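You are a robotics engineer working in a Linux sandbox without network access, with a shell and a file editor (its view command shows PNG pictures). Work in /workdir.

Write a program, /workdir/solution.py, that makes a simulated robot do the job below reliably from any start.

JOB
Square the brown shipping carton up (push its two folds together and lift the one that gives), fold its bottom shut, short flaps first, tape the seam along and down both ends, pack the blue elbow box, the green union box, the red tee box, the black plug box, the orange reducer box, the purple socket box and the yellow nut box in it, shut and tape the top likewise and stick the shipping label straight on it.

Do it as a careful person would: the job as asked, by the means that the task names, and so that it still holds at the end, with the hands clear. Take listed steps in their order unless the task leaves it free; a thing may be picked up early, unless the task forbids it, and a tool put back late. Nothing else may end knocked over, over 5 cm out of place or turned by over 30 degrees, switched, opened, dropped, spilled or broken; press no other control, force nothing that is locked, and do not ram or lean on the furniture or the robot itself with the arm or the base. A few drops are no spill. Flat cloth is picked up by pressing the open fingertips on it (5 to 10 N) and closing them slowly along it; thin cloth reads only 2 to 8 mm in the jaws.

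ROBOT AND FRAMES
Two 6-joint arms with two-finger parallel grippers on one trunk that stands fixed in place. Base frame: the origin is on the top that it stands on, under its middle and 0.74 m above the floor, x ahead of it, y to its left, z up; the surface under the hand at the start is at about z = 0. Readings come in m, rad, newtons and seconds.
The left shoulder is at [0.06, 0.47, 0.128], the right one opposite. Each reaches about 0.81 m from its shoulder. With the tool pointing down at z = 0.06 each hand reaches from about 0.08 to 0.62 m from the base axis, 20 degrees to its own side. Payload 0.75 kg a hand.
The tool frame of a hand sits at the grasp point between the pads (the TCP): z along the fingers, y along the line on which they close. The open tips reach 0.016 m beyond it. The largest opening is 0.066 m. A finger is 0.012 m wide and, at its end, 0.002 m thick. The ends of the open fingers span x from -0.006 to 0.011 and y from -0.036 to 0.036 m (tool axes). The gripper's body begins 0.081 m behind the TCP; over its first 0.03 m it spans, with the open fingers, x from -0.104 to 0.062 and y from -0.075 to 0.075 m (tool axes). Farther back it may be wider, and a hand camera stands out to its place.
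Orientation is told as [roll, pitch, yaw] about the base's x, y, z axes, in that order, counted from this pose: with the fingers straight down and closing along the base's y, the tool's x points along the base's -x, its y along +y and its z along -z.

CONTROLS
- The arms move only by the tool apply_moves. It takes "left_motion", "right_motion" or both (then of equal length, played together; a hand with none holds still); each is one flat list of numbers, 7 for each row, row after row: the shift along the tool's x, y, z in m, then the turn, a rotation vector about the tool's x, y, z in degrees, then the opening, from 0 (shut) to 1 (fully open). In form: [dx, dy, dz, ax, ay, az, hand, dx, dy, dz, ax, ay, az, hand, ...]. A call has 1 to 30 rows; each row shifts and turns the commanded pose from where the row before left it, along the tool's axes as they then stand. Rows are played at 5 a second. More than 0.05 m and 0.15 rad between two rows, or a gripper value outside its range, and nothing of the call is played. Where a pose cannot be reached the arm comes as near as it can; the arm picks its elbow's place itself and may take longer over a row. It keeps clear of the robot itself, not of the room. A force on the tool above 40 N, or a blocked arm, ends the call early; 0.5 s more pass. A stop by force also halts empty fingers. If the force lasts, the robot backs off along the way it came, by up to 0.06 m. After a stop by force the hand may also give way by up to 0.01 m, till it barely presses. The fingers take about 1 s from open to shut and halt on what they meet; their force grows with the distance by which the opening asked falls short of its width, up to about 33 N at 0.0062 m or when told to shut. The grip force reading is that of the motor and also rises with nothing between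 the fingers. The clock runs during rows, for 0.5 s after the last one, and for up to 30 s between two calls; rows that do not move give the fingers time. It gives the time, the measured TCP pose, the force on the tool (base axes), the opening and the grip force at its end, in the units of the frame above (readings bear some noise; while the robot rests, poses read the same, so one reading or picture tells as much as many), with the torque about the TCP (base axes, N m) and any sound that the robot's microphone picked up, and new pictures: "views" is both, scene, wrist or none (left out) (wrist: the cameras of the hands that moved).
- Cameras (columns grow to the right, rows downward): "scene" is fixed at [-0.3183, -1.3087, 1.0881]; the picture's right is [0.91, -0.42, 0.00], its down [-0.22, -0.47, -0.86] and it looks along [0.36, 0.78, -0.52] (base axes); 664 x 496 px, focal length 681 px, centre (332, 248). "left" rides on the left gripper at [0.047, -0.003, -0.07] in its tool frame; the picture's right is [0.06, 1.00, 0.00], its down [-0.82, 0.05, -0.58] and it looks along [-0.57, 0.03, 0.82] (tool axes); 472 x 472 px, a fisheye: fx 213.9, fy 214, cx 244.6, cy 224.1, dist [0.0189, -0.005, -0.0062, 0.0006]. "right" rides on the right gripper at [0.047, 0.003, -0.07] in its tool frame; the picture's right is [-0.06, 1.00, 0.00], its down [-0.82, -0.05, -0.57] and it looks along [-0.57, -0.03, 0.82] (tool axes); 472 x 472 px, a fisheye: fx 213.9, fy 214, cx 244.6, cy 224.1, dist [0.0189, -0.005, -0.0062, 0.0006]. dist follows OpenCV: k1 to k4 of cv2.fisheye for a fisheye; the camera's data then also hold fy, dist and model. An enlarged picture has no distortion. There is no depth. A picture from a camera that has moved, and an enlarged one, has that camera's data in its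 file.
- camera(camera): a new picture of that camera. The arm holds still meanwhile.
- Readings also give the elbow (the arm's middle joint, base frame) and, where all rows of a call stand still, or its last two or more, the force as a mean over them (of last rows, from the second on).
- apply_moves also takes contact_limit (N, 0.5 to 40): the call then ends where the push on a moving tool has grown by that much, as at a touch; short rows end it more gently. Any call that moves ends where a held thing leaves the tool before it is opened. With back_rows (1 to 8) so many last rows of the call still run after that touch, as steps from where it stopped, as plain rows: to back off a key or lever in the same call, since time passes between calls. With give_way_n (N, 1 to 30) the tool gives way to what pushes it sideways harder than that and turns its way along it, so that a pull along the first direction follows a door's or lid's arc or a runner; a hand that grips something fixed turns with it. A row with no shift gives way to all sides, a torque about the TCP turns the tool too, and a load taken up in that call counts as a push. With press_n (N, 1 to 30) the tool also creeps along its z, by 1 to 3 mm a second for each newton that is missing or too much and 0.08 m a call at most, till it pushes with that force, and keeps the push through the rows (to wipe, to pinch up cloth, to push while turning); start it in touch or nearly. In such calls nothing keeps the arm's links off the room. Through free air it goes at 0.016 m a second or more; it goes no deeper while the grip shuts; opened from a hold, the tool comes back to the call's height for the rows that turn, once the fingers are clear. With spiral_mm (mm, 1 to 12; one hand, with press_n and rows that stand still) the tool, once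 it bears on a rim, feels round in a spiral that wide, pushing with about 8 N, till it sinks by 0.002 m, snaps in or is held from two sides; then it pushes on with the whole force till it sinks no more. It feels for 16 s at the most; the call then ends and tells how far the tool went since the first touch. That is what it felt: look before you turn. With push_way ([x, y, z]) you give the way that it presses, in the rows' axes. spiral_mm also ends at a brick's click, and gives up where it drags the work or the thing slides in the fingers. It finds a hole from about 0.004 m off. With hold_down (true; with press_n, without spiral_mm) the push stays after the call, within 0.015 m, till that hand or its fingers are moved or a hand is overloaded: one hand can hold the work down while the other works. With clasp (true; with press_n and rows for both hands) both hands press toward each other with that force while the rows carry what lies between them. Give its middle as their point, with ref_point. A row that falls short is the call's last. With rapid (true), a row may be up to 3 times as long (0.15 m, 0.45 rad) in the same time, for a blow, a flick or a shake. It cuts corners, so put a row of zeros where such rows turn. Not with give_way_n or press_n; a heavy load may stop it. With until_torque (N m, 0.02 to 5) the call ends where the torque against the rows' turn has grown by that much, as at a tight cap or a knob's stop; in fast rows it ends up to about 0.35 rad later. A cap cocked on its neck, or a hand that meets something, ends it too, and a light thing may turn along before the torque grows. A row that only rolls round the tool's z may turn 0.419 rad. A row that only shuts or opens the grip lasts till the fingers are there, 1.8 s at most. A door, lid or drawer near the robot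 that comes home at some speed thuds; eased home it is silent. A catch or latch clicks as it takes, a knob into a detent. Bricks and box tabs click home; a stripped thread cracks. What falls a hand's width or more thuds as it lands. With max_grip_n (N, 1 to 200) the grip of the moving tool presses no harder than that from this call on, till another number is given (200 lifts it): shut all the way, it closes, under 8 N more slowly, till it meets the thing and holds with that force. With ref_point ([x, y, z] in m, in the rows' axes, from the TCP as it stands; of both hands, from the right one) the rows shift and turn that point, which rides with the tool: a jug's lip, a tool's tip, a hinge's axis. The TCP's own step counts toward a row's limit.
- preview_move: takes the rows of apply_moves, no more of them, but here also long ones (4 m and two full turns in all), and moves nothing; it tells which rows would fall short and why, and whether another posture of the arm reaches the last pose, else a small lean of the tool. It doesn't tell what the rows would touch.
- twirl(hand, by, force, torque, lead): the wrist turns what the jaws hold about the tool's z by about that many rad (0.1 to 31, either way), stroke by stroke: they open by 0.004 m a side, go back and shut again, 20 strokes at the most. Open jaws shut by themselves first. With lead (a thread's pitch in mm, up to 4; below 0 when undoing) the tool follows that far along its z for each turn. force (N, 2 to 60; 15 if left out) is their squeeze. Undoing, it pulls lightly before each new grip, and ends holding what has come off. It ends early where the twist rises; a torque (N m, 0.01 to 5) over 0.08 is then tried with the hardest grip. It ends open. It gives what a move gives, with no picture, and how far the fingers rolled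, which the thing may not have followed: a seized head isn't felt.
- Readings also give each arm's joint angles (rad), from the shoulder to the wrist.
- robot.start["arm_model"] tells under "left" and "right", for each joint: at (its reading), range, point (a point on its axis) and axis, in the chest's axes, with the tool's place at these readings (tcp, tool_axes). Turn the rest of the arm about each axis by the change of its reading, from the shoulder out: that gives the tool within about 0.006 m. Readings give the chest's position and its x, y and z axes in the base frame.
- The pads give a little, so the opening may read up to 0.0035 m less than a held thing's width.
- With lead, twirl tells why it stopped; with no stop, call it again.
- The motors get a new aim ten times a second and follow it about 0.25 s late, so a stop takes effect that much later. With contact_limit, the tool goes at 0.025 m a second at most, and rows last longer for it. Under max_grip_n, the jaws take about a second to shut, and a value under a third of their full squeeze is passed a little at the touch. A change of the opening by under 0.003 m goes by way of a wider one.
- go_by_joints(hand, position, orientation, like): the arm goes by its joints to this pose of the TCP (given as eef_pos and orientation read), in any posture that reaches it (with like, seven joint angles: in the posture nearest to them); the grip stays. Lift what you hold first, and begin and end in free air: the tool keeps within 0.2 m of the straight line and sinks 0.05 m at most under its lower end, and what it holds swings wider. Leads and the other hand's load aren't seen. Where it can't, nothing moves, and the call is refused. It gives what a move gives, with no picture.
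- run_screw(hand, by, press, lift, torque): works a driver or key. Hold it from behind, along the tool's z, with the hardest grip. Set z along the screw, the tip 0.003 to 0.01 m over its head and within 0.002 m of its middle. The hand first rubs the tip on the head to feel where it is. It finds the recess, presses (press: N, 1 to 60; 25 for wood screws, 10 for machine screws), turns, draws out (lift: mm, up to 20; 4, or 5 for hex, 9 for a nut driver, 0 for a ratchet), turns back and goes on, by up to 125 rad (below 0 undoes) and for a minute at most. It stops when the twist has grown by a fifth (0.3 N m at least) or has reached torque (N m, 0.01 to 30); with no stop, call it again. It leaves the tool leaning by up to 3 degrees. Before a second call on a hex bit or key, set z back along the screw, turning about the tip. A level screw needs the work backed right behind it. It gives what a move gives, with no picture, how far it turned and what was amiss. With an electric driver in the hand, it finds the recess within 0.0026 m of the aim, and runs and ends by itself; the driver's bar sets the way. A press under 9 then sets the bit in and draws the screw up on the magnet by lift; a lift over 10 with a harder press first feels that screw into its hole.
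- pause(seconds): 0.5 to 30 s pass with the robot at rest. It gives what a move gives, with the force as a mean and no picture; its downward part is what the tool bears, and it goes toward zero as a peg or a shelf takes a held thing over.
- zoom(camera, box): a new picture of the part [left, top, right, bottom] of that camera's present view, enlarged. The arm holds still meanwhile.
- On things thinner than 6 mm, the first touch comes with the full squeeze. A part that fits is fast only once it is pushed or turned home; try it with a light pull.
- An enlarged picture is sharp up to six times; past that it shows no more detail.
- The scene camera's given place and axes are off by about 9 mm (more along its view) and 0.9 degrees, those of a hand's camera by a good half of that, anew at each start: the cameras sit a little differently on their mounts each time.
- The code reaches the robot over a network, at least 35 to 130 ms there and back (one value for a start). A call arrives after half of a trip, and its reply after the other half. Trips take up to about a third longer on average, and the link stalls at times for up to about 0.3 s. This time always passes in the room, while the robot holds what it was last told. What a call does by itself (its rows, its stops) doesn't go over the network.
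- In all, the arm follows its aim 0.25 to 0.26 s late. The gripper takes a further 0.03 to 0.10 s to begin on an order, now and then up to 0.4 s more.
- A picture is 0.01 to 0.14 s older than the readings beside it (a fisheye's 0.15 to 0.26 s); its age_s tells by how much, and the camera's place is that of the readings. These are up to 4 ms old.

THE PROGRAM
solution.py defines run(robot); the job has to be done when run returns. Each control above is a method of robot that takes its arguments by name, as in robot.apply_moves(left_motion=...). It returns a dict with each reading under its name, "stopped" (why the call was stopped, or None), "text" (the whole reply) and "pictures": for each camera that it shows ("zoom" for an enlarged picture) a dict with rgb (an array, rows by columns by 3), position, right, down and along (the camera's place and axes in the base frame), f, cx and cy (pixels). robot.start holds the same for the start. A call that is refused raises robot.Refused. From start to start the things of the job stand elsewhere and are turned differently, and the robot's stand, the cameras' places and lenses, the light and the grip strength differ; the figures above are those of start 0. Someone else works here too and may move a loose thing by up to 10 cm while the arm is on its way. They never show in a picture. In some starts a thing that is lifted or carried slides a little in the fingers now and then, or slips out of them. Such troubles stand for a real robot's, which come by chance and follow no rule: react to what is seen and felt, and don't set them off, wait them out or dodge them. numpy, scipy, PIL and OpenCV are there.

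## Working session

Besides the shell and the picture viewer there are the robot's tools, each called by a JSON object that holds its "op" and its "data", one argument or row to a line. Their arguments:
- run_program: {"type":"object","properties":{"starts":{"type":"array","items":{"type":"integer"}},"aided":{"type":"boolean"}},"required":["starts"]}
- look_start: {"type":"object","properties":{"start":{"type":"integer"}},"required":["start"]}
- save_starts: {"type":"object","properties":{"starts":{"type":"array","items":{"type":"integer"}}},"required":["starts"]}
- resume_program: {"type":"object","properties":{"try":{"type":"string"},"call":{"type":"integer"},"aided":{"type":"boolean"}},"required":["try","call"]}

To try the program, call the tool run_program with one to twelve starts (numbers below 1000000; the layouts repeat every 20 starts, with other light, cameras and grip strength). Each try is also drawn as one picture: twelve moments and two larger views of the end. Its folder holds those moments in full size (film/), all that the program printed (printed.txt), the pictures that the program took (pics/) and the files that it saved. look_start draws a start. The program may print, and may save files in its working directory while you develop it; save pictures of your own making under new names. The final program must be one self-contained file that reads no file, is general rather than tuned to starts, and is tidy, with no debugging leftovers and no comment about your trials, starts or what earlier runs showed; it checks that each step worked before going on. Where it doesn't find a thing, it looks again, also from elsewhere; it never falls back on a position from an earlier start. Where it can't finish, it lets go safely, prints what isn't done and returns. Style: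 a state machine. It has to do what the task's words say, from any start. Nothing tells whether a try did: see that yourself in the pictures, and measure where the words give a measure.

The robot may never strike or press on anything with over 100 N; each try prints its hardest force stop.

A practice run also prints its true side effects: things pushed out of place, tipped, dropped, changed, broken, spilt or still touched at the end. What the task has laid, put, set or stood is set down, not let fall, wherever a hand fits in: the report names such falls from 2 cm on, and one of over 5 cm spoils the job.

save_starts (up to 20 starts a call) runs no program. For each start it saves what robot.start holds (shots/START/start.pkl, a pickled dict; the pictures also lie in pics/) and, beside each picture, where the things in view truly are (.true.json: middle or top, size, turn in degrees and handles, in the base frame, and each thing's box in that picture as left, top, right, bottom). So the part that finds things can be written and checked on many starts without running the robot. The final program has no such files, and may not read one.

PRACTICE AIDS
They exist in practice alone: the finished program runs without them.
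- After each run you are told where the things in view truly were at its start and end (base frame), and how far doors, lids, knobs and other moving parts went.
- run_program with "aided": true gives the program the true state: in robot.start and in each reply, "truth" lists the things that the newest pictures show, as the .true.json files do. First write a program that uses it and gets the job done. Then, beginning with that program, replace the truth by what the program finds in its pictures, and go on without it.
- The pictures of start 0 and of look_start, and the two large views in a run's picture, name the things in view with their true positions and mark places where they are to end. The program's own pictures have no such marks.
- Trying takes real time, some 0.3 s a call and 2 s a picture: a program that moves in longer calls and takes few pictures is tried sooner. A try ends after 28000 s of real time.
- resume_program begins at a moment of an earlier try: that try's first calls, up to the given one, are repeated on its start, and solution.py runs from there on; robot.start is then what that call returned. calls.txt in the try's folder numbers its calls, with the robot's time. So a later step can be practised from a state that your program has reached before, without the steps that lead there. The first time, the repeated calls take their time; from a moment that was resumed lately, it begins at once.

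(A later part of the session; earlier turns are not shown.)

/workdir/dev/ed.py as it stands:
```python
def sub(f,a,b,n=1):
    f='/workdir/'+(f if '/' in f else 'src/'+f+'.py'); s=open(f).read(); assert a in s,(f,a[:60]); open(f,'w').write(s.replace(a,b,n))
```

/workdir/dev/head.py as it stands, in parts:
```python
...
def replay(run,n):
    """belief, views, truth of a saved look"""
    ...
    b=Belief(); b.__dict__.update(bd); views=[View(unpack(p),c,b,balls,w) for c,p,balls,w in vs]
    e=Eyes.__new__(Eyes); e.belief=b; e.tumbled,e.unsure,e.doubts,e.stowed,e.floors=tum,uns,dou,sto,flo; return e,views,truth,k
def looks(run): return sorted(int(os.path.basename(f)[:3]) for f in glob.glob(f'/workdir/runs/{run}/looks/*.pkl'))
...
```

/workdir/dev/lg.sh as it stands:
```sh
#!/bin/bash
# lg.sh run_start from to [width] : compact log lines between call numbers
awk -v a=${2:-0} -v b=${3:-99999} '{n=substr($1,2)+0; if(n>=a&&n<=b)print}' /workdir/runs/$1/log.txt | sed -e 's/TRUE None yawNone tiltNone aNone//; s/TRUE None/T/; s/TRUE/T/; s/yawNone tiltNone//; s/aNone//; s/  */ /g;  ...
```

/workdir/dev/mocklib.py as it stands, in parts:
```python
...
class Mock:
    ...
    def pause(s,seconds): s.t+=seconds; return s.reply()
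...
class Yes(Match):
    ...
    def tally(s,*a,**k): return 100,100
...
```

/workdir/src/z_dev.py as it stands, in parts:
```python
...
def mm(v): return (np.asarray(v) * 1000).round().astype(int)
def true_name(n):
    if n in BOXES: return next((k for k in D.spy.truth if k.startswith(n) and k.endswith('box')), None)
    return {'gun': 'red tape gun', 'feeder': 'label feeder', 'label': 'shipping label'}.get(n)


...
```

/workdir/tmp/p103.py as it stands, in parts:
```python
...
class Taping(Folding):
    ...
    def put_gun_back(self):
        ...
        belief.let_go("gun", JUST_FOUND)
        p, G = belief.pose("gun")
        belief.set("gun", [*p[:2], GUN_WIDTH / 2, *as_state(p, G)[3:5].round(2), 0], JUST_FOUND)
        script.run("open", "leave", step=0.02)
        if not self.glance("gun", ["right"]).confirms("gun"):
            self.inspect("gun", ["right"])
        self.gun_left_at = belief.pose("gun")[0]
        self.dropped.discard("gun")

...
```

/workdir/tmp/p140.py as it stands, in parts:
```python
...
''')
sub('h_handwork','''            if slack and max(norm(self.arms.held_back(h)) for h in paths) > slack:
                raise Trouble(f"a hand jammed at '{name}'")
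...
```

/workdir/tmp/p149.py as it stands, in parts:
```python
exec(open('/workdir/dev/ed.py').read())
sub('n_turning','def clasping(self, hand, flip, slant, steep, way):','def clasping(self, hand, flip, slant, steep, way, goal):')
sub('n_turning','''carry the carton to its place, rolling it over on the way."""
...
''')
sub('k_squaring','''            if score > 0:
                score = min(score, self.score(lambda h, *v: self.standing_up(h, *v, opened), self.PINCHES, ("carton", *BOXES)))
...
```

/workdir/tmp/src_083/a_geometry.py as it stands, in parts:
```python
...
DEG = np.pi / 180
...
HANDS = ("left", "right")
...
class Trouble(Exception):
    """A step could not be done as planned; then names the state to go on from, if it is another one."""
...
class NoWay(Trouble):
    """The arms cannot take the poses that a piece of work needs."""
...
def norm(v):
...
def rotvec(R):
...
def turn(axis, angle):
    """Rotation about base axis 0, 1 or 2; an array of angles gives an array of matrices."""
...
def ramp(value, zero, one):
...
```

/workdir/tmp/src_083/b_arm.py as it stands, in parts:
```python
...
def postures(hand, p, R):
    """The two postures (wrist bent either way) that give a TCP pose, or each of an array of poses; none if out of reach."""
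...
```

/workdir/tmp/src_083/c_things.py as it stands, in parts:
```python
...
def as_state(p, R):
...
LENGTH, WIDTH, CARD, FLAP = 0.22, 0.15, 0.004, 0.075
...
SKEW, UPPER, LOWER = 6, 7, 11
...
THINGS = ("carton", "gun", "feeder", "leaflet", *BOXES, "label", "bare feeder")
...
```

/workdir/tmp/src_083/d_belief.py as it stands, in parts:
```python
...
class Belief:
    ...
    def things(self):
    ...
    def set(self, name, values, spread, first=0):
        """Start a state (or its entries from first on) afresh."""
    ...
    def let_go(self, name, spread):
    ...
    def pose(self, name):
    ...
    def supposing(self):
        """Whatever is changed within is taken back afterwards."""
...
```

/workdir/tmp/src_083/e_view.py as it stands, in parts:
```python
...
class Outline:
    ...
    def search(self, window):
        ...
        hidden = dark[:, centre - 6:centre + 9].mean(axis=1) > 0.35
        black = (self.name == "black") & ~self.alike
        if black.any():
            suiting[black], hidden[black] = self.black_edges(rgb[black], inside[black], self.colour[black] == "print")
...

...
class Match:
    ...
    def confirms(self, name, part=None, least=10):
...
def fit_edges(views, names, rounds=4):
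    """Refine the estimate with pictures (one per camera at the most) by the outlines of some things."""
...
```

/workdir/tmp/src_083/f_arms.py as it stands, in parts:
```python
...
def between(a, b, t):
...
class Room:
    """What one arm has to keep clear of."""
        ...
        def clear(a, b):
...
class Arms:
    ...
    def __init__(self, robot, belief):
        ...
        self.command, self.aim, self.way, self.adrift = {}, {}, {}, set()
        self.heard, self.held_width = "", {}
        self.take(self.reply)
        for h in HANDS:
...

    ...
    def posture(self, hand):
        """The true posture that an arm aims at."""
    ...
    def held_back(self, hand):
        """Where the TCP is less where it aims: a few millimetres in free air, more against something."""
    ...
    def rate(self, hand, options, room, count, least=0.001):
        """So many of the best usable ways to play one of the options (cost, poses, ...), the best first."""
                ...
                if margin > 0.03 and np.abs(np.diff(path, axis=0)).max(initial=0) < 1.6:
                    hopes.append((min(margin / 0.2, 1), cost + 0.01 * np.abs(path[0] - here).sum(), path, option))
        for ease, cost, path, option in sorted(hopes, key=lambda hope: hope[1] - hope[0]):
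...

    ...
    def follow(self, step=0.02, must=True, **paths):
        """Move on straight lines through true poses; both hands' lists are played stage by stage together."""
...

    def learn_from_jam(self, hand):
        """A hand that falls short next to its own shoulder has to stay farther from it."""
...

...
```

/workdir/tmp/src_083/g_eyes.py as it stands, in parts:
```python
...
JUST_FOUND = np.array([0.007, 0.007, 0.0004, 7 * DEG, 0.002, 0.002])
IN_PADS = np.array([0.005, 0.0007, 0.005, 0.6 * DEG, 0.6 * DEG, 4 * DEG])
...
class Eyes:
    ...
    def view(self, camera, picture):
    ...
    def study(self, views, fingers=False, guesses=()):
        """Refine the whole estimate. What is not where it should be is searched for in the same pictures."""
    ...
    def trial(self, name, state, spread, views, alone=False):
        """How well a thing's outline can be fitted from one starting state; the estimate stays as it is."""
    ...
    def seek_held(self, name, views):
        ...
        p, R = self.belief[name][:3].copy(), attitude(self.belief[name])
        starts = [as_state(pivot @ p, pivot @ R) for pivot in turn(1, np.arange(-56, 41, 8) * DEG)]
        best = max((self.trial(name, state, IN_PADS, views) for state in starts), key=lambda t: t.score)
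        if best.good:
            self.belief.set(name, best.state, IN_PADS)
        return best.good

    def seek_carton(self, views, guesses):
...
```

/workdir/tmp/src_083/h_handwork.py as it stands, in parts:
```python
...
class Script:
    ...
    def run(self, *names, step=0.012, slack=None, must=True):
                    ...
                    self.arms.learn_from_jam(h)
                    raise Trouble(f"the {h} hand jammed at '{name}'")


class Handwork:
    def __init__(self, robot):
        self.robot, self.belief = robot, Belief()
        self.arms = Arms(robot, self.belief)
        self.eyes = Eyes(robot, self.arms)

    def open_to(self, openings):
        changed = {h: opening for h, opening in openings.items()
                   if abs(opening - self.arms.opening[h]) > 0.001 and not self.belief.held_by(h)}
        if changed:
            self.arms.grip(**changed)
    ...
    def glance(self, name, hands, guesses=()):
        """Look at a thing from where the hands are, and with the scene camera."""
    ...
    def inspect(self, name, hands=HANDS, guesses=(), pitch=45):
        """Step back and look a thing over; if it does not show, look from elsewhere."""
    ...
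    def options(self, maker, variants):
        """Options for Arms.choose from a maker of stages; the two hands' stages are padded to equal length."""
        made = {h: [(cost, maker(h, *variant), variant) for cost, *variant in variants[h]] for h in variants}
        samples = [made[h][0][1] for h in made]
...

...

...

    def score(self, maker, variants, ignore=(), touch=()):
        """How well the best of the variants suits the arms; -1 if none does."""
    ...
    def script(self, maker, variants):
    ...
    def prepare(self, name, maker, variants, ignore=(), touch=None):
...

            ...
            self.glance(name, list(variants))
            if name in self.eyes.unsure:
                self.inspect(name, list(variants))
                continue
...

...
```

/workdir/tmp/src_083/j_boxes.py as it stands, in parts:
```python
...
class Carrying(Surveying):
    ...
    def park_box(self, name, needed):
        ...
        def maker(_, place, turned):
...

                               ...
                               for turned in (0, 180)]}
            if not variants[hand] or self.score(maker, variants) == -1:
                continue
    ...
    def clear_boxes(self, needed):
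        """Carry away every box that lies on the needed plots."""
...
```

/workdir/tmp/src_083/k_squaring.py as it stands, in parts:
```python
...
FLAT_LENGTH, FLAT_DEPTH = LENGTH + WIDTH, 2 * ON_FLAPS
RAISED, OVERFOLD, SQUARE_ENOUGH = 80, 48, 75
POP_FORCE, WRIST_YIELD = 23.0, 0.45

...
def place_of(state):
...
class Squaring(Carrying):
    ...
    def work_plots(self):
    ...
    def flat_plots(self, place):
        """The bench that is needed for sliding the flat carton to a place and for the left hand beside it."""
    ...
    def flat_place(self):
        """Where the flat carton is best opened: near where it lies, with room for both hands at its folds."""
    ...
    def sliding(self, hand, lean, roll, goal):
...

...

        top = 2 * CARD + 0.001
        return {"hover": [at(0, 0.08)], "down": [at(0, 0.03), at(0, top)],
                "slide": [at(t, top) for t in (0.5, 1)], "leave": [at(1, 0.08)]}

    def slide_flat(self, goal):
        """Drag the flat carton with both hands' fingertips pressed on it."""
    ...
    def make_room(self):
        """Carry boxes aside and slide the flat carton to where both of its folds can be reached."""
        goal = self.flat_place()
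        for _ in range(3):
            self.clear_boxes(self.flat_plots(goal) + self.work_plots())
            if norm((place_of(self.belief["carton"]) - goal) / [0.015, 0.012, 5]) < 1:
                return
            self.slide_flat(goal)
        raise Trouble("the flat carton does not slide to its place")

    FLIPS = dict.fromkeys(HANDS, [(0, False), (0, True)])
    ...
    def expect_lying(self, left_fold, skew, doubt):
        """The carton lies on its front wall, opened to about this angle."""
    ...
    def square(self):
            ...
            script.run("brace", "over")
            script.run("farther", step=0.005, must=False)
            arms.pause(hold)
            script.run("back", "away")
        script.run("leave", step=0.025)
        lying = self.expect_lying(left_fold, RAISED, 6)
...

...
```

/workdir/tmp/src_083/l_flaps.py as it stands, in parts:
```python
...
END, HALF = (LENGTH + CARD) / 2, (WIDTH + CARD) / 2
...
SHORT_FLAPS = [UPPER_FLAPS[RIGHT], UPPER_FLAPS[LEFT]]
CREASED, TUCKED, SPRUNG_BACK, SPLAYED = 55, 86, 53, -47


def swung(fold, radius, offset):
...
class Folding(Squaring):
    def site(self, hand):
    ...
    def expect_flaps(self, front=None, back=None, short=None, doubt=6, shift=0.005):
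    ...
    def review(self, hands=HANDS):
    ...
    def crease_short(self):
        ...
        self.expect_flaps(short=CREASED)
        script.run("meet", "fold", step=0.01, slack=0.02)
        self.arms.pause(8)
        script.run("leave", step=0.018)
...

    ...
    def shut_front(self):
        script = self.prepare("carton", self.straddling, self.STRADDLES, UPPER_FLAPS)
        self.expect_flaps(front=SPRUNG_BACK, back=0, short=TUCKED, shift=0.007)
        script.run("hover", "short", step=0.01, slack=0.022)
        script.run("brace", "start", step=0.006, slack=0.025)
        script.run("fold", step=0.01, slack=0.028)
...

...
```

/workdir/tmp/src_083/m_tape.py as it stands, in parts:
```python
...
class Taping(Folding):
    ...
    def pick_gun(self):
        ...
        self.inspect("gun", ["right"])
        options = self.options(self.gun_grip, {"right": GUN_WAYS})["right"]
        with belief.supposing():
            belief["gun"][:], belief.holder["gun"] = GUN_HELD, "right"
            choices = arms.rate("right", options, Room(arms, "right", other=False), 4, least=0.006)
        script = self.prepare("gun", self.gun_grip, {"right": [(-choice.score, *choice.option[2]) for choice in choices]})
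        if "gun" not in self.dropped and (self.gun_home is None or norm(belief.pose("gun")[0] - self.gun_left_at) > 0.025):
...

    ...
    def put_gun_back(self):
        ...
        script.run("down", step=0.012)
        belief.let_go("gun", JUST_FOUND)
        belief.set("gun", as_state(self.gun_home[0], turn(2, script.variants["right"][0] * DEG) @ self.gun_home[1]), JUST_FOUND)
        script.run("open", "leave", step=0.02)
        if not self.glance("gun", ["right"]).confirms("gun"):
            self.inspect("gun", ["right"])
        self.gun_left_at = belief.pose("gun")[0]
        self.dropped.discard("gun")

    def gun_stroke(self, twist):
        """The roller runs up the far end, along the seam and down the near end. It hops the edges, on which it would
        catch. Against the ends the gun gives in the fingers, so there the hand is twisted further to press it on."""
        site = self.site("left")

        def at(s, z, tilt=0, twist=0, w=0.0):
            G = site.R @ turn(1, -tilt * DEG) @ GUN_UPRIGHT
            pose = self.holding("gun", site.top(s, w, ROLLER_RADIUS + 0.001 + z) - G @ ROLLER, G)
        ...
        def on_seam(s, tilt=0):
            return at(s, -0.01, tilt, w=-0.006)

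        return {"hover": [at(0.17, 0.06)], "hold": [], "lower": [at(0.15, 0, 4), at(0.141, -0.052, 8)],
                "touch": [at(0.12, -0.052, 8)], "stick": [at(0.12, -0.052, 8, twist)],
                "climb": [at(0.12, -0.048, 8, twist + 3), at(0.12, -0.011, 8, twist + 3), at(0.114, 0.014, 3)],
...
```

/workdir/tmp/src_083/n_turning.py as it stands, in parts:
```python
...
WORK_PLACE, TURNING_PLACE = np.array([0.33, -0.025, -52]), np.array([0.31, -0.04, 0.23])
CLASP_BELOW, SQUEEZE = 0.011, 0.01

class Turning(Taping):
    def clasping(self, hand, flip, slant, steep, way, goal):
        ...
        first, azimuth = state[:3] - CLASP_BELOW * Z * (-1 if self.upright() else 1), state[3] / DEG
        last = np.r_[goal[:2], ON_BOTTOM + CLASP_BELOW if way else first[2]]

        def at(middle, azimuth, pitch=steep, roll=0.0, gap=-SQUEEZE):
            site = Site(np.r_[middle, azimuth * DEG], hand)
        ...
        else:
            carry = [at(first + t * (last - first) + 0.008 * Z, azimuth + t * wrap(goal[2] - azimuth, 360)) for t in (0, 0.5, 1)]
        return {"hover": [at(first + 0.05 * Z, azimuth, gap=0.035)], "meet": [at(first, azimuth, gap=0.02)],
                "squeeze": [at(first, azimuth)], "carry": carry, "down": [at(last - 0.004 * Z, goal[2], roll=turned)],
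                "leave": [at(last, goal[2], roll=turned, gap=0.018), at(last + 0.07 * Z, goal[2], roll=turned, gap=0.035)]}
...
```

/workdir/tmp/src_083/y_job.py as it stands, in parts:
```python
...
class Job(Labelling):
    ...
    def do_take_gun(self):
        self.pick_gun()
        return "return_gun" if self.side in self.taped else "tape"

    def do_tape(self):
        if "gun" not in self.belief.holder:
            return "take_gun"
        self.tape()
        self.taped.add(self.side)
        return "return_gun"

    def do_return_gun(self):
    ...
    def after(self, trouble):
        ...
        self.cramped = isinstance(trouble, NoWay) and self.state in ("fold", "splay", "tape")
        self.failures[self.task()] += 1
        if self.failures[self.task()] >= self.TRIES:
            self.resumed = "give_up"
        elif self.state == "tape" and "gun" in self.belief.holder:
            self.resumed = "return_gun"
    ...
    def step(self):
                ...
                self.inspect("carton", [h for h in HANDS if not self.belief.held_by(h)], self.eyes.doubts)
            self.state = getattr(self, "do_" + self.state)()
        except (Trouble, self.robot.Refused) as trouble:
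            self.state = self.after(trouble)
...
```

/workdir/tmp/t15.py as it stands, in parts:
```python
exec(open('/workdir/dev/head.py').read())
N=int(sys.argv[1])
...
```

```bash
cd /workdir && dev/lg.sh 083_start14 580 594 200; dev/lg.sh 083_start19 218 236 200; ls runs/083_start14/looks | grep -E '^58[4-9]|^59[0-2]' ; ls runs/083_start19/looks | grep -E '^22[0-9]|^23[0-4]'
```

```text
#580 t1081 off roller[-157 37 -57] rot[9 -42 10] r[0 0 -6] w28 T yaw-49.0 tilt90 bT53 fB90 fT90 lT90 rT90
#581 t1085 tear roller[-120 37 69] rot[10 -3 0] r[0 0 -7] w22 T yaw-49.0 tilt90 bT53 fB90 fT90 lT90 rT90
#582 t1085 snap tear T yaw-49.0 tilt90 bT53 fB90 fT90 lT90 rT90
#583 t1087 leave roller[-65 38 78] rot[10 1 0] l[0 4 -1] w0 r[1 -1 -6] w22 T yaw-49.0 tilt90 bT53 fB90 fT53 lT89 rT89
#583 t1087 ===== return_gun cpu 73 pics 208 real 1837
#583 t1087 go r 0.27 [18, 0, -90] q[-0.3 0.3 2. 0.5 1.9 2.1]
#588 t1103 found leaflet [541 -58 0] [4. 0. 30.]
#588 t1103 look rs 2.8s car 113/127 UNSURE ['gun']
#588 t1103 carton [330 2 53] [-49 0 0] sk92 up[90 89 90 89] | T yaw-49.0 tilt90 a88 bT53 fT53 lT89 rT89
#588 t1103 go r 0.95 q[0.3 -0.9 1.9 -0. 1.6 0.1]
#592 t1117 look rs 1.3s car 126/145 UNSURE ['gun']
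#592 t1117 carton [330 2 53] [-49 0 0] sk92 up[90 89 89 89] | T yaw-49.0 tilt90 a88 bT53 fT53 lT89 rT89
#592 t1117 TROUBLE choose:1247 < face:1727 < inspect:1739 < prepare:1807 < put_gun_back:2679 < do_return_gun:3185 :: the right arm has no way to do this
#592 t1117 ===== recover cpu 78 pics 212 real 1892
#593 t1120 r[-2 -1 -2] w22 T yaw-49.0 tilt90 a88 bT53 fT53 lT89 rT89
#593 t1120 ===== return_gun cpu 78 pics 212 real 1896
#593 t1120 go r 0.30 [18, 0, -90] q[-0.3 0.3 2. 0.5 1.9 2.1]
#218 t475 apply_moves heard: snap
#218 t475 tear roller[-124 17 84] rot[2 -2 1] r[4 2 -4] w22 T [313 -54 126] yaw-37.0 tilt90 a87 bB89 fB90 lB90 rB90
#219 t475 snap tear T [313 -54 126] yaw-37.0 tilt90 a87 bB89 fB90 lB90 rB90
#220 t477 leave roller[-69 16 93] rot[2 2 0] l[2 3 0] w0 r[3 2 -3] w22 T [313 -54 127] yaw-37.0 tilt90 a87 bB89 fB90 lB90 rB90
#220 t477 ===== return_gun cpu 30 pics 74 real 805
#220 t477 go r -0.06 [18, 65, 20] q[0.7 0.4 1.7 -1.4 1.8 2.4]
#224 t490 look rs 1.1s car 127/146 ora 8/12 UNSURE ['gun']
#224 t490 carton [315 -54 127] [-38 0 0] sk88 up[91 89 90 89] | T [313 -54 127] yaw-37.0 tilt90 a87 bB89 fB90 lB90 rB90
#224 t490 go r 0.95 q[0.3 -0.4 1.4 -0. 1.6 0. ]
#228 t501 found gun [59 -17 1] [-0. 180. 0.]
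#228 t501 look rs 1.3s car 151/162 gun 56/95[,0,-4,2] UNSURE ['gun']
#228 t501 carton [315 -54 127] [-38 0 0] sk88 up[91 89 90 89] | T [313 -54 127] yaw-37.0 tilt90 a87 bB89 fB90 lB90 rB90
#228 t501 TROUBLE choose:1247 < face:1727 < inspect:1739 < prepare:1807 < put_gun_back:2679 < do_return_gun:3185 :: the right arm has no way to do this
#228 t501 ===== recover cpu 34 pics 78 real 847
#229 t504 r[1 2 -2] w22 T [313 -54 127] yaw-37.0 tilt90 a87 bB89 fB90 lB90 rB90
#229 t504 ===== return_gun cpu 34 pics 78 real 851
#229 t504 go r 0.82 [8, 0, -90] q[-0.2 0.5 1.6 0.8 1.8 2.3]
#233 t517 look rs 0.3s car 132/160 gun 97/132[,2,-2,1] 
#233 t517 carton [315 -54 127] [-38 0 0] sk88 up[91 89 90 89] | T [313 -54 127] yaw-37.0 tilt90 a87 bB89 fB90 lB90 rB90
#234 t523 down r[-1 3 2] w22 T [313 -54 127] yaw-37.0 tilt90 a87 bB89 fB90 lB90 rB90
#235 t524 open r[0 3 1] w46 T [313 -54 127] yaw-37.0 tilt90 a87 bB89 fB90 lB90 rB90
#236 t526 leave r[0 1 0] w46 T [313 -54 127] yaw-37.0 tilt90 a87 bB89 fB90 lB90 rB90
588.pkl
588_r.jpg
588_s.jpg
592.pkl
592_r.jpg
592_s.jpg
224.pkl
224_r.jpg
224_s.jpg
228.pkl
228_r.jpg
228_s.jpg
233.pkl
233_r.jpg
233_s.jpg
```

```bash
cd /workdir && python3 dev/mont.py tmp/m1.png 3 1 runs/083_start14/looks/588_r.jpg runs/083_start14/looks/588_s.jpg runs/083_start14/looks/592_r.jpg runs/083_start19/looks/224_r.jpg runs/083_start19/looks/224_s.jpg runs/083_start19/looks/233_r.jpg
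cat > tmp/t22.py <<'E'
exec(open('/workdir/dev/head.py').read())
for run,n in (('083_start14',588),('083_start14',592),('083_start19',224),('083_start19',228),('083_start19',233)):
    e,views,truth,k=replay(run,n); b=e.belief
    print(run,n,'gun',mm(b['gun'][:3]),(b['gun'][3:]/DEG).round(),'held',mm(GUN_HELD[:3]),(GUN_HELD[3:]/DEG).round(), 'err',mm(b.pose('gun')[0]-truth['red tape gun']['centre']))
    for vs in (views,views[:1],views[1:]):
        with b.supposing():
            m=fit_edges(vs,[x for x in b.things() if x in THINGS]); print('  ',[v.camera for v in vs],m.tally('gun'),[m.tally('gun',i) for i in range(5)],mm(b.pose('gun')[0]-truth['red tape gun']['centre']))
E
python3 tmp/t22.py
```

```text
083_start14 588 gun [ 56 -17 -20] [ -0. 180.  19.] held [ 48 -17 -22] [  0. 180.  25.] err [ -4 -36   0]
   ['right', 'scene'] (110, 37) [(37, 3), (55, 24), (10, 10), (4, 0), (4, 0)] [ -7  -7 -12]
   ['right'] (97, 3) [(33, 3), (54, 0), (10, 0), (0, 0), (0, 0)] [ -8 -28  -4]
   ['scene'] (40, 21) [(0, 0), (21, 14), (12, 4), (3, 3), (4, 0)] [-10 -14 -10]
083_start14 592 gun [ 56 -17 -20] [ -0. 180.  19.] held [ 48 -17 -22] [  0. 180.  25.] err [-88 -18  78]
   ['right', 'scene'] (118, 13) [(35, 4), (51, 5), (32, 4), (0, 0), (0, 0)] [-80 -18  73]
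   ['right'] (116, 15) [(35, 4), (51, 6), (30, 5), (0, 0), (0, 0)] [-80 -18  74]
   ['scene'] (0, 0) [(0, 0), (0, 0), (0, 0), (0, 0), (0, 0)] [-88 -18  78]
083_start19 224 gun [ 45 -17 -20] [ -0. 180.  24.] held [ 48 -17 -22] [  0. 180.  25.] err [-1 -1  5]
   ['right', 'scene'] (48, 25) [(27, 8), (17, 17), (4, 0), (0, 0), (0, 0)] [ 1 -3  0]
   ['right'] (51, 22) [(33, 10), (15, 12), (3, 0), (0, 0), (0, 0)] [ 1 -5  1]
   ['scene'] (1, 1) [(0, 0), (1, 1), (0, 0), (0, 0), (0, 0)] [ 0 -4  4]
083_start19 228 gun [ 45 -17 -20] [ -0. 180.  24.] held [ 48 -17 -22] [  0. 180.  25.] err [ 0 -2 26]
   ['right', 'scene'] (92, 54) [(36, 32), (38, 13), (0, 0), (8, 0), (10, 9)] [ 0 -4  3]
   ['right'] (62, 36) [(34, 33), (28, 3), (0, 0), (0, 0), (0, 0)] [ 0 -3  2]
   ['scene'] (29, 3) [(0, 0), (7, 2), (0, 0), (14, 0), (8, 1)] [ 1 -3 32]
083_start19 233 gun [ 59 -17   1] [ -1. 179.   0.] held [ 48 -17 -22] [  0. 180.  25.] err [ 1 -5  1]
   ['right', 'scene'] (135, 101) [(65, 53), (53, 33), (12, 11), (2, 2), (3, 2)] [ 2 -2  1]
   ['right'] (59, 37) [(33, 28), (26, 9), (0, 0), (0, 0), (0, 0)] [-1  0 -2]
   ['scene'] (82, 71) [(36, 31), (27, 23), (12, 12), (4, 3), (3, 2)] [ 3 -2  0]
```

View /workdir/tmp/m1.png

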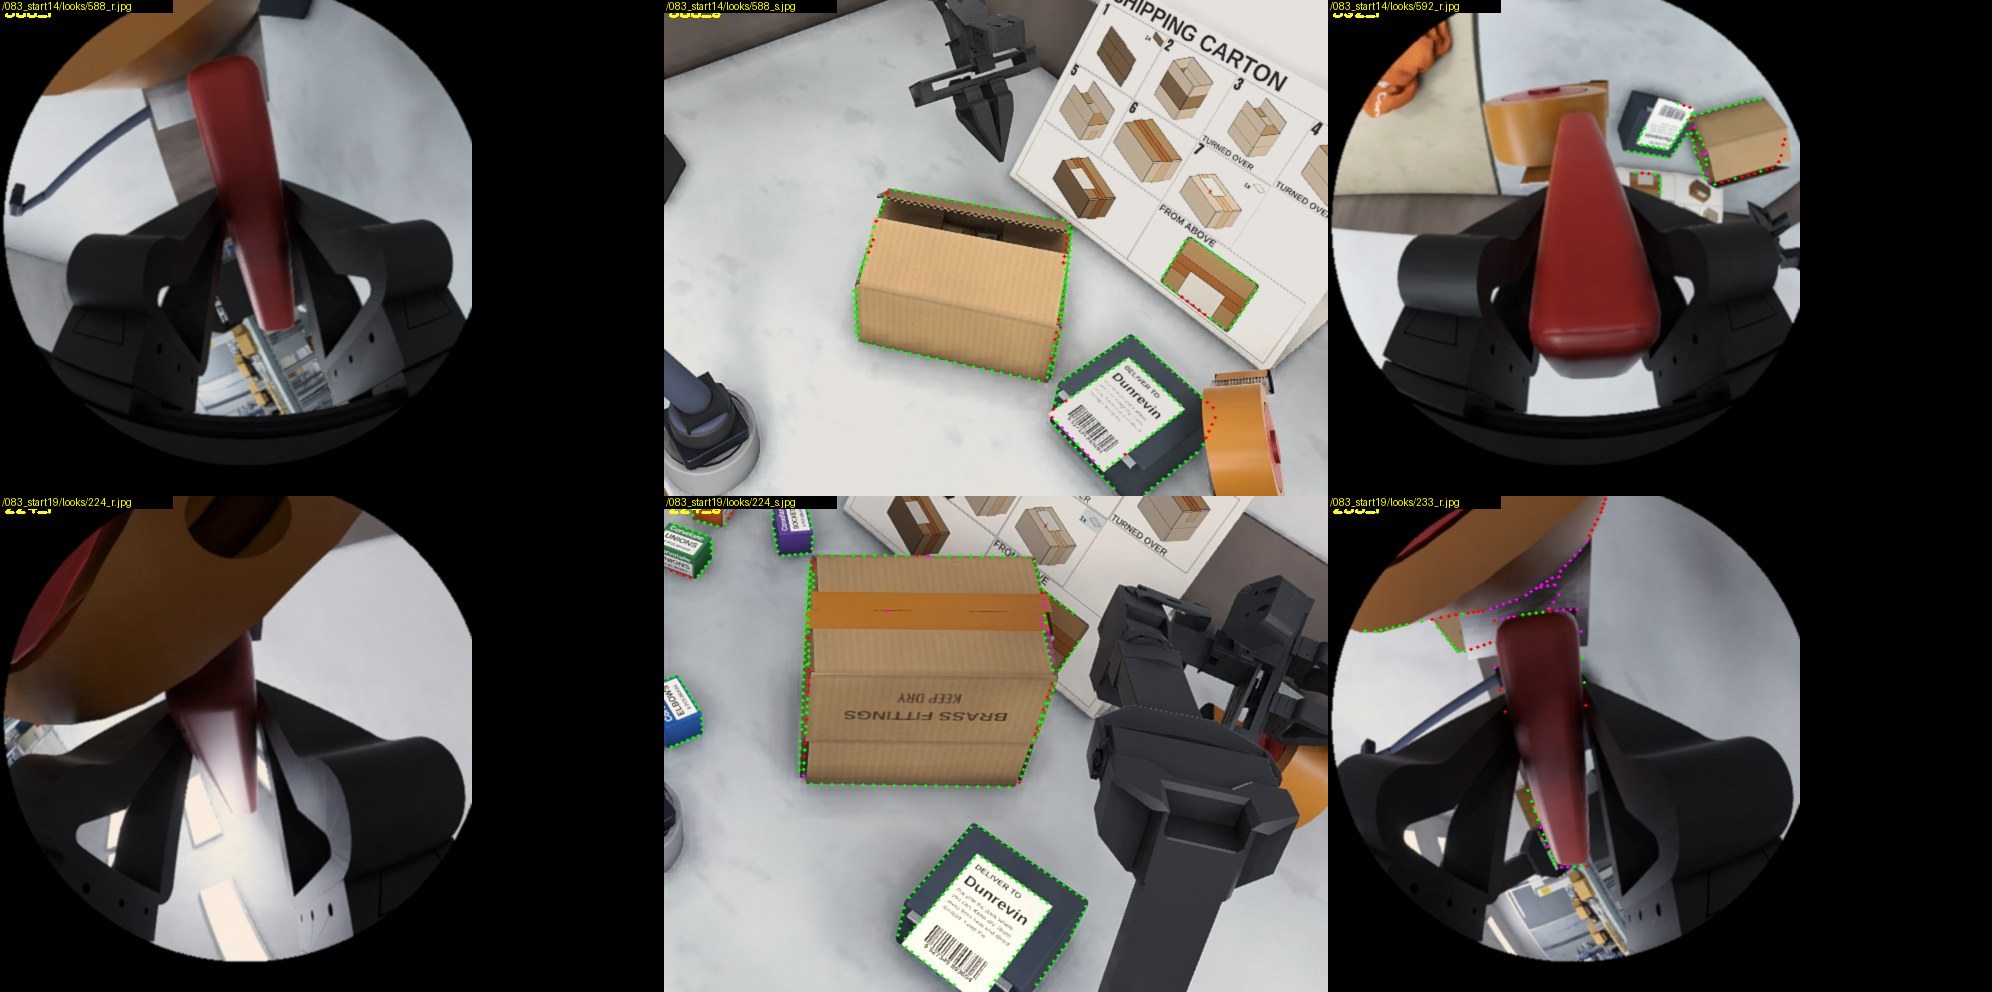

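```bash
cd /workdir && cat > tmp/p150.py <<'E'
exec(open('/workdir/dev/ed.py').read())
# 1 pick_gun
sub('m_tape','''        options = self.options(self.gun_grip, {"right": GUN_WAYS})["right"]
        with belief.supposing():
            belief["gun"][:], belief.holder["gun"] = GUN_HELD, "right"
            choices = arms.rate("right", options, Room(arms, "right", other=False), 4, least=0.006)
''','''        p, G = belief.pose("gun")
        arms.walls[0] = max(arms.walls[0], (p + GUN_CORNERS @ G.T)[:, 0].max() + 0.03)
        lifts = [(cost, self.gun_grip("right", *way)["lift"], way) for cost, *way in GUN_WAYS]
        with belief.supposing():
            belief["gun"][:], belief.holder["gun"] = GUN_HELD, "right"
            choices = arms.rate("right", lifts, Room(arms, "right", other=False), 10, least=0.004)
''')
sub('h_handwork','''        made = {h: [(cost, maker(h, *variant), variant)''','''        if not all(variants.values()):
            raise NoWay("there is no way to choose from")
        made = {h: [(cost, maker(h, *variant), variant)''')
sub('j_boxes','''            if not variants[hand] or self.score(maker, variants) == -1:''','''            if self.score(maker, variants) == -1:''')
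# 2 held gun
sub('h_handwork','''            if name in self.eyes.unsure:
                self.inspect(name, list(variants))''','''            if name in self.eyes.unsure and name not in self.belief.holder:
                self.inspect(name, list(variants))''')
sub('g_eyes','''        starts = [as_state(pivot @ p, pivot @ R) for pivot in turn(1, np.arange(-56, 41, 8) * DEG)]
        best = max((self.trial(name, state, IN_PADS, views) for state in starts), key=lambda t: t.score)
        if best.good:
            self.belief.set(name, best.state, IN_PADS)
        return best.good
''','''        for slides in ([0 * Z], [0.012 * Z, 0.024 * Z, 0.014 * X, -0.014 * X, 0.018 * (Z + X), 0.018 * (Z - X)]):
            starts = [as_state(pivot @ p + slide, pivot @ R) for slide in slides for pivot in turn(1, np.arange(-56, 41, 8) * DEG)]
            best = max((self.trial(name, state, IN_PADS, views) for state in starts), key=lambda t: t.score)
            if best.good:
                self.belief.set(name, best.state, IN_PADS)
                return True
        return False
''')
sub('e_view','''        black = (self.name == "black") & ~self.alike
''','''        if "gun" in self.view.belief.holder:
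            glare = (self.name == "gun") & (self.part == 0) & (self.dist < 0.14)
            hidden |= glare & (rgb[:, centre - 8:centre - 2].min(axis=(1, 2)) > 0.4)
        black = (self.name == "black") & ~self.alike
''')
sub('m_tape','''        self.gun_left_at = belief.pose("gun")[0]
        self.dropped.discard("gun")
''','''        self.gun_left_at = belief.pose("gun")[0]
        self.dropped.discard("gun")

    def gun_is_home(self):
        p, G = self.belief.pose("gun")
        return norm(p - self.gun_home[0]) < 0.035 and norm(rotvec(G @ self.gun_home[1].T)) < 25 * DEG
''')
sub('m_tape','''        belief.let_go("gun", JUST_FOUND)
''','''        belief.let_go("gun", JUST_FOUND)
        self.dropped.add("gun")
''')
sub('y_job','''        if "gun" not in self.belief.holder:
            return "take_gun"
        self.put_gun_back()
        return "check_tape"''','''        if "gun" not in self.belief.holder:
            self.pick_gun()
        self.put_gun_back()
        if not self.gun_is_home() and self.rounds[self.task()] < 3:
            return "return_gun"
        return "check_tape"''')
sub('y_job','''        self.pick_gun()
        return "return_gun" if self.side in self.taped else "tape"
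''','''        self.pick_gun()
        return "tape"
''')
# 3 stroke
sub('m_tape','''        def at(s, z, tilt=0, twist=0, w=0.0):
            G = site.R @ turn(1, -tilt * DEG) @ GUN_UPRIGHT''','''        def at(s, z, tilt=0, twist=0, w=0.0):
            G = site.R @ turn(2, 1.5 * DEG * (s > END)) @ turn(1, -tilt * DEG) @ GUN_UPRIGHT''')
sub('m_tape','w=-0.006)','w=-0.012)')
sub('m_tape','''"stick": [at(0.12, -0.052, 8, twist)],''','''"stick": [at(0.12, -0.052, 8, twist), at(0.12, -0.049, 8, twist)],''')
# 4 clasp, shun
sub('n_turning','CLASP_BELOW, SQUEEZE = 0.011, 0.01','CLASP_BELOW = 0.011')
sub('n_turning','''        def at(middle, azimuth, pitch=steep, roll=0.0, gap=-SQUEEZE):''','''        squeeze = (0.01 if way else 0.006) - 0.0015 * min(2, self.failures[self.task()])

        def at(middle, azimuth, pitch=steep, roll=0.0, gap=-squeeze):''')
sub('n_turning','''first[2]]

        squeeze''','''first[2]]
        squeeze''')
sub('n_turning','+ 0.008 * Z, azimuth + t','+ 0.014 * Z, azimuth + t')
sub('n_turning','''"down": [at(last - 0.004 * Z, goal[2], roll=turned)]''','''"down": [at(last - (0.004 if way else 0.001) * Z, goal[2], roll=turned)]''')
sub('f_arms','''        self.heard, self.held_width = "", {}
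''','''        self.heard, self.held_width, self.shunned = "", {}, []
''')
sub('f_arms','''                    hopes.append((min(margin / 0.2, 1), cost + 0.01 * np.abs(path[0] - here).sum(), path, option))''','''                    failed = sum(ramp(np.abs(path - q).max(axis=1).min(), 0.6, 0.15) for h, q in self.shunned if h == hand)
                    hopes.append((min(margin / 0.2, 1), cost + 0.01 * np.abs(path[0] - here).sum() + 0.2 * failed, path, option))''')
sub('f_arms','''    def learn_from_jam(self, hand):''','''    def shun_postures(self):
        """What has just failed is better tried from other postures."""
        self.shunned += [(h, self.posture(h)) for h in HANDS]

    def learn_from_jam(self, hand):''')
sub('y_job','''        self.failures[self.task()] += 1
''','''        self.failures[self.task()] += 1
        if not isinstance(trouble, (NoWay, Slipped)):
            self.arms.shun_postures()
''')
sub('y_job','''            self.state = getattr(self, "do_" + self.state)()
''','''            following = getattr(self, "do_" + self.state)()
            if self.state != "recover":
                self.arms.shunned.clear()
            self.state = following
''')
# 5 square
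sub('k_squaring','= 80, 48, 75','= 80, 55, 75')
sub('k_squaring','''            script.run("farther", step=0.005, must=False)
            arms.pause(hold)
            script.run("back", "away")
''','''            if norm(arms.held_back("left")) < 0.015:
                script.run("farther", step=0.005, must=False)
            arms.pause(hold)
            script.run("back", "away")
            if hold > 1:
                lying = self.expect_lying(left_fold, RAISED, 6)
                match = self.glance("carton", HANDS, guesses=[lying(65)])
                if match.confirms("carton") and belief["carton"][SKEW] > 81 * DEG:
                    break
''')
# 6 folds
sub('h_handwork','''                    raise Trouble(f"the {h} hand jammed at '{name}'")
''','''                    raise Trouble(f"the {h} hand jammed at '{name}'")

    def press(self, name, limit):
        """Play a stage of both hands, its end in short steps, until one is held back that far. Tells whether none was."""
        paths = {h: stages[name] for h, stages in self.stages.items()}
        steps = [{h: path[:-2] for h, path in paths.items()}]
        steps += [{h: [between(path[k - 1], path[k], share)] for h, path in paths.items()} for k in (-2, -1) for share in (0.5, 1)]
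        for step in steps:
            self.arms.follow(step=0.01, **step)
            if max(norm(self.arms.held_back(h)) for h in paths) > limit + 0.005 * (step is steps[-1]):
                return False
        return True
''')
sub('l_flaps','''        script.run("meet", "fold", step=0.01, slack=0.02)
        self.arms.pause(8)''','''        script.run("meet", step=0.01, slack=0.02)
        script.press("fold", JAMMED)
        self.arms.pause(8)''')
sub('l_flaps','''SPLAYED = 55, 86, 53, -47
''','''SPLAYED = 55, 86, 53, -47
JAMMED = 0.015  # a short flap that holds a hand back by more has met the walls of a skewed carton
''')
sub('l_flaps','''        self.expect_flaps(front=SPRUNG_BACK, back=0, short=TUCKED, shift=0.007)
        script.run("hover", "short", step=0.01, slack=0.022)
''','''        self.expect_flaps(short=CREASED, shift=0.007)
        script.run("hover")
        if not script.press("short", JAMMED):
            self.arms.pause(8)
            self.arms.follow(step=0.016, **{h: stages["short"][1::-1] + stages["hover"] for h, stages in script.stages.items()})
            return self.review()
        self.expect_flaps(front=SPRUNG_BACK, back=0, short=TUCKED, shift=0.001)
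''')
# 7 make_room
sub('k_squaring','''        goal = self.flat_place()
        for _ in range(3):
            self.clear_boxes(self.flat_plots(goal) + self.work_plots())
            if norm((place_of(self.belief["carton"]) - goal) / [0.015, 0.012, 5]) < 1:
                return
            self.slide_flat(goal)
        raise Trouble("the flat carton does not slide to its place")
''','''        for slides_left in (3, 2, 1, 0):
            goal = self.flat_place()
            self.clear_boxes(self.flat_plots(goal) + self.work_plots())
            if not slides_left or norm((place_of(self.belief["carton"]) - goal) / [0.01, 0.008, 4]) < 1:
                return
            self.slide_flat(goal)
''')
sub('k_squaring','''        top = 2 * CARD + 0.001
        return {"hover": [at(0, 0.08)], "down": [at(0, 0.03), at(0, top)],
                "slide": [at(t, top) for t in (0.5, 1)], "leave": [at(1, 0.08)]}''','''        top, beyond = 2 * CARD + 0.001, 1 + SLIDING_LAG / max(0.005, norm((goal - start) * [1, 1, 0.105 * DEG]))
        return {"hover": [at(0, 0.08)], "down": [at(0, 0.03), at(0, top)],
                "slide": [at(t, top) for t in (0.5, beyond, 1)], "leave": [at(1, 0.08)]}''')
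sub('k_squaring','POP_FORCE, WRIST_YIELD = 23.0, 0.45','POP_FORCE, WRIST_YIELD, SLIDING_LAG = 23.0, 0.45, 0.008')
E
python3 tmp/p150.py && python3 tmp/t22.py | grep -v "^   \['scene\|^   \['right'\]" && cat >> tmp/t22.py <<'E'
    m=e.study(views); print('   study',e.unsure,m.tally('gun'),mm(b['gun'][:3]),(b['gun'][3:]/DEG).round(),mm(b.pose('gun')[0]-truth['red tape gun']['centre']))
E
sed -i 's/e.belief=b; /e.belief=b; e.sealed=False; /' dev/head.py; time python3 tmp/t22.py | grep study; sed -n '330,404p' src/e_view.py
```

```text
083_start14 588 gun [ 56 -17 -20] [ -0. 180.  19.] held [ 48 -17 -22] [  0. 180.  25.] err [ -4 -36   0]
   ['right', 'scene'] (103, 37) [(30, 3), (55, 24), (10, 10), (4, 0), (4, 0)] [ -7  -7 -12]
083_start14 592 gun [ 56 -17 -20] [ -0. 180.  19.] held [ 48 -17 -22] [  0. 180.  25.] err [-88 -18  78]
   ['right', 'scene'] (115, 13) [(32, 4), (51, 5), (32, 4), (0, 0), (0, 0)] [-80 -18  73]
083_start19 224 gun [ 45 -17 -20] [ -0. 180.  24.] held [ 48 -17 -22] [  0. 180.  25.] err [-1 -1  5]
   ['right', 'scene'] (38, 25) [(17, 8), (17, 17), (4, 0), (0, 0), (0, 0)] [ 1 -3  0]
083_start19 228 gun [ 45 -17 -20] [ -0. 180.  24.] held [ 48 -17 -22] [  0. 180.  25.] err [ 0 -2 26]
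   ['right', 'scene'] (90, 54) [(34, 32), (38, 13), (0, 0), (8, 0), (10, 9)] [ 0 -4  3]
083_start19 233 gun [ 59 -17   1] [ -1. 179.   0.] held [ 48 -17 -22] [  0. 180.  25.] err [ 1 -5  1]
   ['right', 'scene'] (134, 101) [(64, 53), (53, 33), (12, 11), (2, 2), (3, 2)] [ 2 -2  1]
   study {'gun'} (0, 0) [ 56 -17 -20] [ -0. 180.  19.] [ -4 -36   0]
   study {'gun'} (0, 0) [ 56 -17 -20] [ -0. 180.  19.] [-88 -18  78]
   study set() (38, 25) [ 51 -17 -17] [ -0. 180.  20.] [ 0 -3  0]
   study {'gun'} (94, 56) [ 59 -17   1] [ -1. 179.   0.] [ 0 -4  2]
   study set() (129, 97) [ 61 -17   5] [ -1. 180.  -5.] [ 2 -2  1]
        self.free = (self.depth > self.to_bench - 0.03).reshape(self.grid.shape[:2])
        self.maps = {}

    def enlarge(self, cells):
        return cv2.resize(cells.astype(np.float32), None, fx=self.CELL, fy=self.CELL)[:self.view.size[1], :self.view.size[0]]

    def __getitem__(self, colour):
        if colour not in self.maps:
            rgb = self.view.rgb
            like = likeness(rgb, colour)
            if colour in ("black", "slate"):
                like *= self.enlarge(cv2.erode(self.free.astype(np.uint8), np.ones((3, 3), np.uint8)))
            if self.name in BOXES:
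                like = self.filled(like)
            known = np.maximum(like, 1 - robot_likeness(rgb)) * self.enlarge(self.depth.reshape(self.free.shape) > 0)
            self.maps[colour] = cv2.GaussianBlur((2 * like - 1) * known, (0, 0), 1.0)
        return self.maps[colour]

    @staticmethod
    def filled(like):
        """A box's colour, spread over the white labels that it surrounds."""
        mask = cv2.morphologyEx((like > 0.4).astype(np.uint8), cv2.MORPH_CLOSE, np.ones((7, 7), np.uint8))
        for contour in cv2.findContours(mask, cv2.RETR_EXTERNAL, cv2.CHAIN_APPROX_SIMPLE)[0]:
            cv2.fillConvexPoly(mask, cv2.convexHull(contour), 1)
        return mask.astype(np.float32)

    def patches(self, colour, height):
        """Place at a height, and area, of the free patches of a colour on the bench."""
        mask = (self.view.sample(self.grid, self[colour]) > 0.2) & self.free
        count, _, stats, centres = cv2.connectedComponentsWithStats(mask.astype(np.uint8))
        rays = self.view.rays(centres[1:] * self.CELL + 1.5)
        reach = (height - self.view.p[2]) / np.minimum(rays[:, 2], -1e-3)
        areas = stats[1:, cv2.CC_STAT_AREA] * (self.CELL * reach / self.view.focal[0]) ** 2
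        return [(p, area) for p, area in zip(self.view.p + reach[:, None] * rays, areas)
                if -0.05 < p[0] < 0.68 and abs(p[1]) < 0.62]

    def scores(self, state, shifts, turns):
        """Mean support for the thing at a state moved by each turn and shift, and the area that this rests on."""
        view = self.view
        solids = list(zip(MODELS[self.name].solids, *view.belief.parts(self.name, state)))
        depth, index, _ = cast(view.p, self.rays, solids)
        colours = np.array([part[0].colour.replace("print", self.name) for part in solids] + [""])[index]
        seen = np.flatnonzero((depth < self.depth) & ~np.isin(colours, ("", "paper")))
        total = np.zeros((len(turns), len(shifts)))
        if not len(seen):
            return total, 0.0
        area = ((self.CELL * depth[seen] / view.focal[0]) ** 2).sum()
        seen = seen[np.linspace(0, len(seen) - 1, min(len(seen), 220)).astype(int)]
        local = view.p + depth[seen, None] * self.rays[seen] - state[:3]
        for colour in np.unique(colours[seen]):
            points = (local[colours[seen] == colour] @ turn(2, turns).transpose(0, 2, 1))[:, None] + shifts[:, None]
            pixels = view.pixels(points.reshape(total.size, -1, 3) + state[:3])
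            total += view.sample(pixels, self[colour]).sum(axis=1).reshape(total.shape)
        return total / len(seen), area


def best_by_colour(maps, guesses, reach, swing):
    """The state near any of the guesses that the colours support best, and that support (up to one)."""
    def improve(state, reach, swing, count):
        steps = np.linspace(-reach, reach, count)
        shifts = np.array([(x, y, 0) for x in steps for y in steps])
        turns = np.linspace(-swing, swing, 5 if swing else 1)
        scores, areas = zip(*(m.scores(state, shifts, turns) for m in maps))
        total = sum(score * area for score, area in zip(scores, areas))
        i, j = np.unravel_index(total.argmax(), total.shape)
        state = state.copy()
        state[:3] += shifts[j]
        state[3] += turns[i]
        return total[i, j], sum(areas), state

    tried = [improve(np.array(guess, float), reach, swing, int(np.clip(reach / 0.007, 3, 6)) * 2 + 1) for guess in guesses]
    total, area, state = max(tried, key=lambda result: result[0])
    for _ in range(2):
        reach, swing = reach / 3, swing / 2.5
        total, area, state = improve(state, reach, swing, 7)
real	0m13.337s
user	0m13.093s
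sys	0m0.215s
```

```bash
cd /workdir && for s in 11 17 18 19; do echo "== $s"; grep -n "TROUBLE" runs/083_start$s/log.txt | cut -c1-230; done
```

```text
== 11
248:#285 t592 TROUBLE pick_box:2036 < pack_box:2980 < do_pack:3221 :: the green box was missed
261:#300 t614 TROUBLE pick_box:2036 < pack_box:2980 < do_pack:3221 :: the green box was missed
273:#314 t630 TROUBLE pick_box:2036 < pack_box:2980 < do_pack:3221 :: the green box was missed
== 17
293:#337 t667 TROUBLE follow:1324 < run:1676 < script_run:3461 < pack_box:2988 < do_pack:3221 :: a move was stopped: stopped in row 10 (left hand): the force on the tool passed its limit at 42 N (the readings are from after the st
367:#431 t797 TROUBLE check_loads:1303 < play:1290 < follow:1322 < run:1676 < script_run:3461 < pick_box:2038 < pack_box:2980 < do_pack:3221 :: the yellow slipped out of the fingers
== 18
149:#179 t336 TROUBLE run:1680 < script_run:3461 < crease_short:2473 < fold_next:2592 < do_fold:3168 :: the left hand jammed at 'fold'
174:#207 t380 TROUBLE run:1680 < script_run:3461 < shut_front:2542 < fold_next:2594 < do_fold:3168 :: the left hand jammed at 'short'
311:#364 t708 TROUBLE check_loads:1303 < play:1290 < follow:1322 < run:1676 < script_run:3461 < pick_box:2038 < pack_box:2980 < do_pack:3221 :: the green slipped out of the fingers
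323:#380 t727 TROUBLE pick_box:2036 < pack_box:2980 < do_pack:3221 :: the green box was missed
332:#391 t741 TROUBLE pick_box:2036 < pack_box:2980 < do_pack:3221 :: the green box was missed
== 19
203:#228 t501 TROUBLE choose:1247 < face:1727 < inspect:1739 < prepare:1807 < put_gun_back:2679 < do_return_gun:3185 :: the right arm has no way to do this
251:#284 t648 TROUBLE follow:1319 < run:1676 < script_run:3461 < pack_box:2988 < do_pack:3221 :: the left arm cannot follow the path
413:#480 t982 TROUBLE follow:1324 < run:1676 < script_run:3461 < carry_carton:2849 < suit_carton_to:2921 < do_fold:3165 :: a move was stopped: stopped in row 4 (left hand): the force on the tool passed its limit at 40 N (the readi
427:#494 t1001 TROUBLE follow:1324 < run:1676 < script_run:3461 < carry_carton:2849 < suit_carton_to:2921 < do_fold:3165 :: a move was stopped: stopped in row 4 (left hand): the force on the tool passed its limit at 40 N (the read
441:#508 t1018 TROUBLE follow:1324 < run:1676 < script_run:3461 < carry_carton:2849 < suit_carton_to:2921 < do_fold:3165 :: a move was stopped: stopped in row 4 (left hand): the force on the tool passed its limit at 40 N (the read
```

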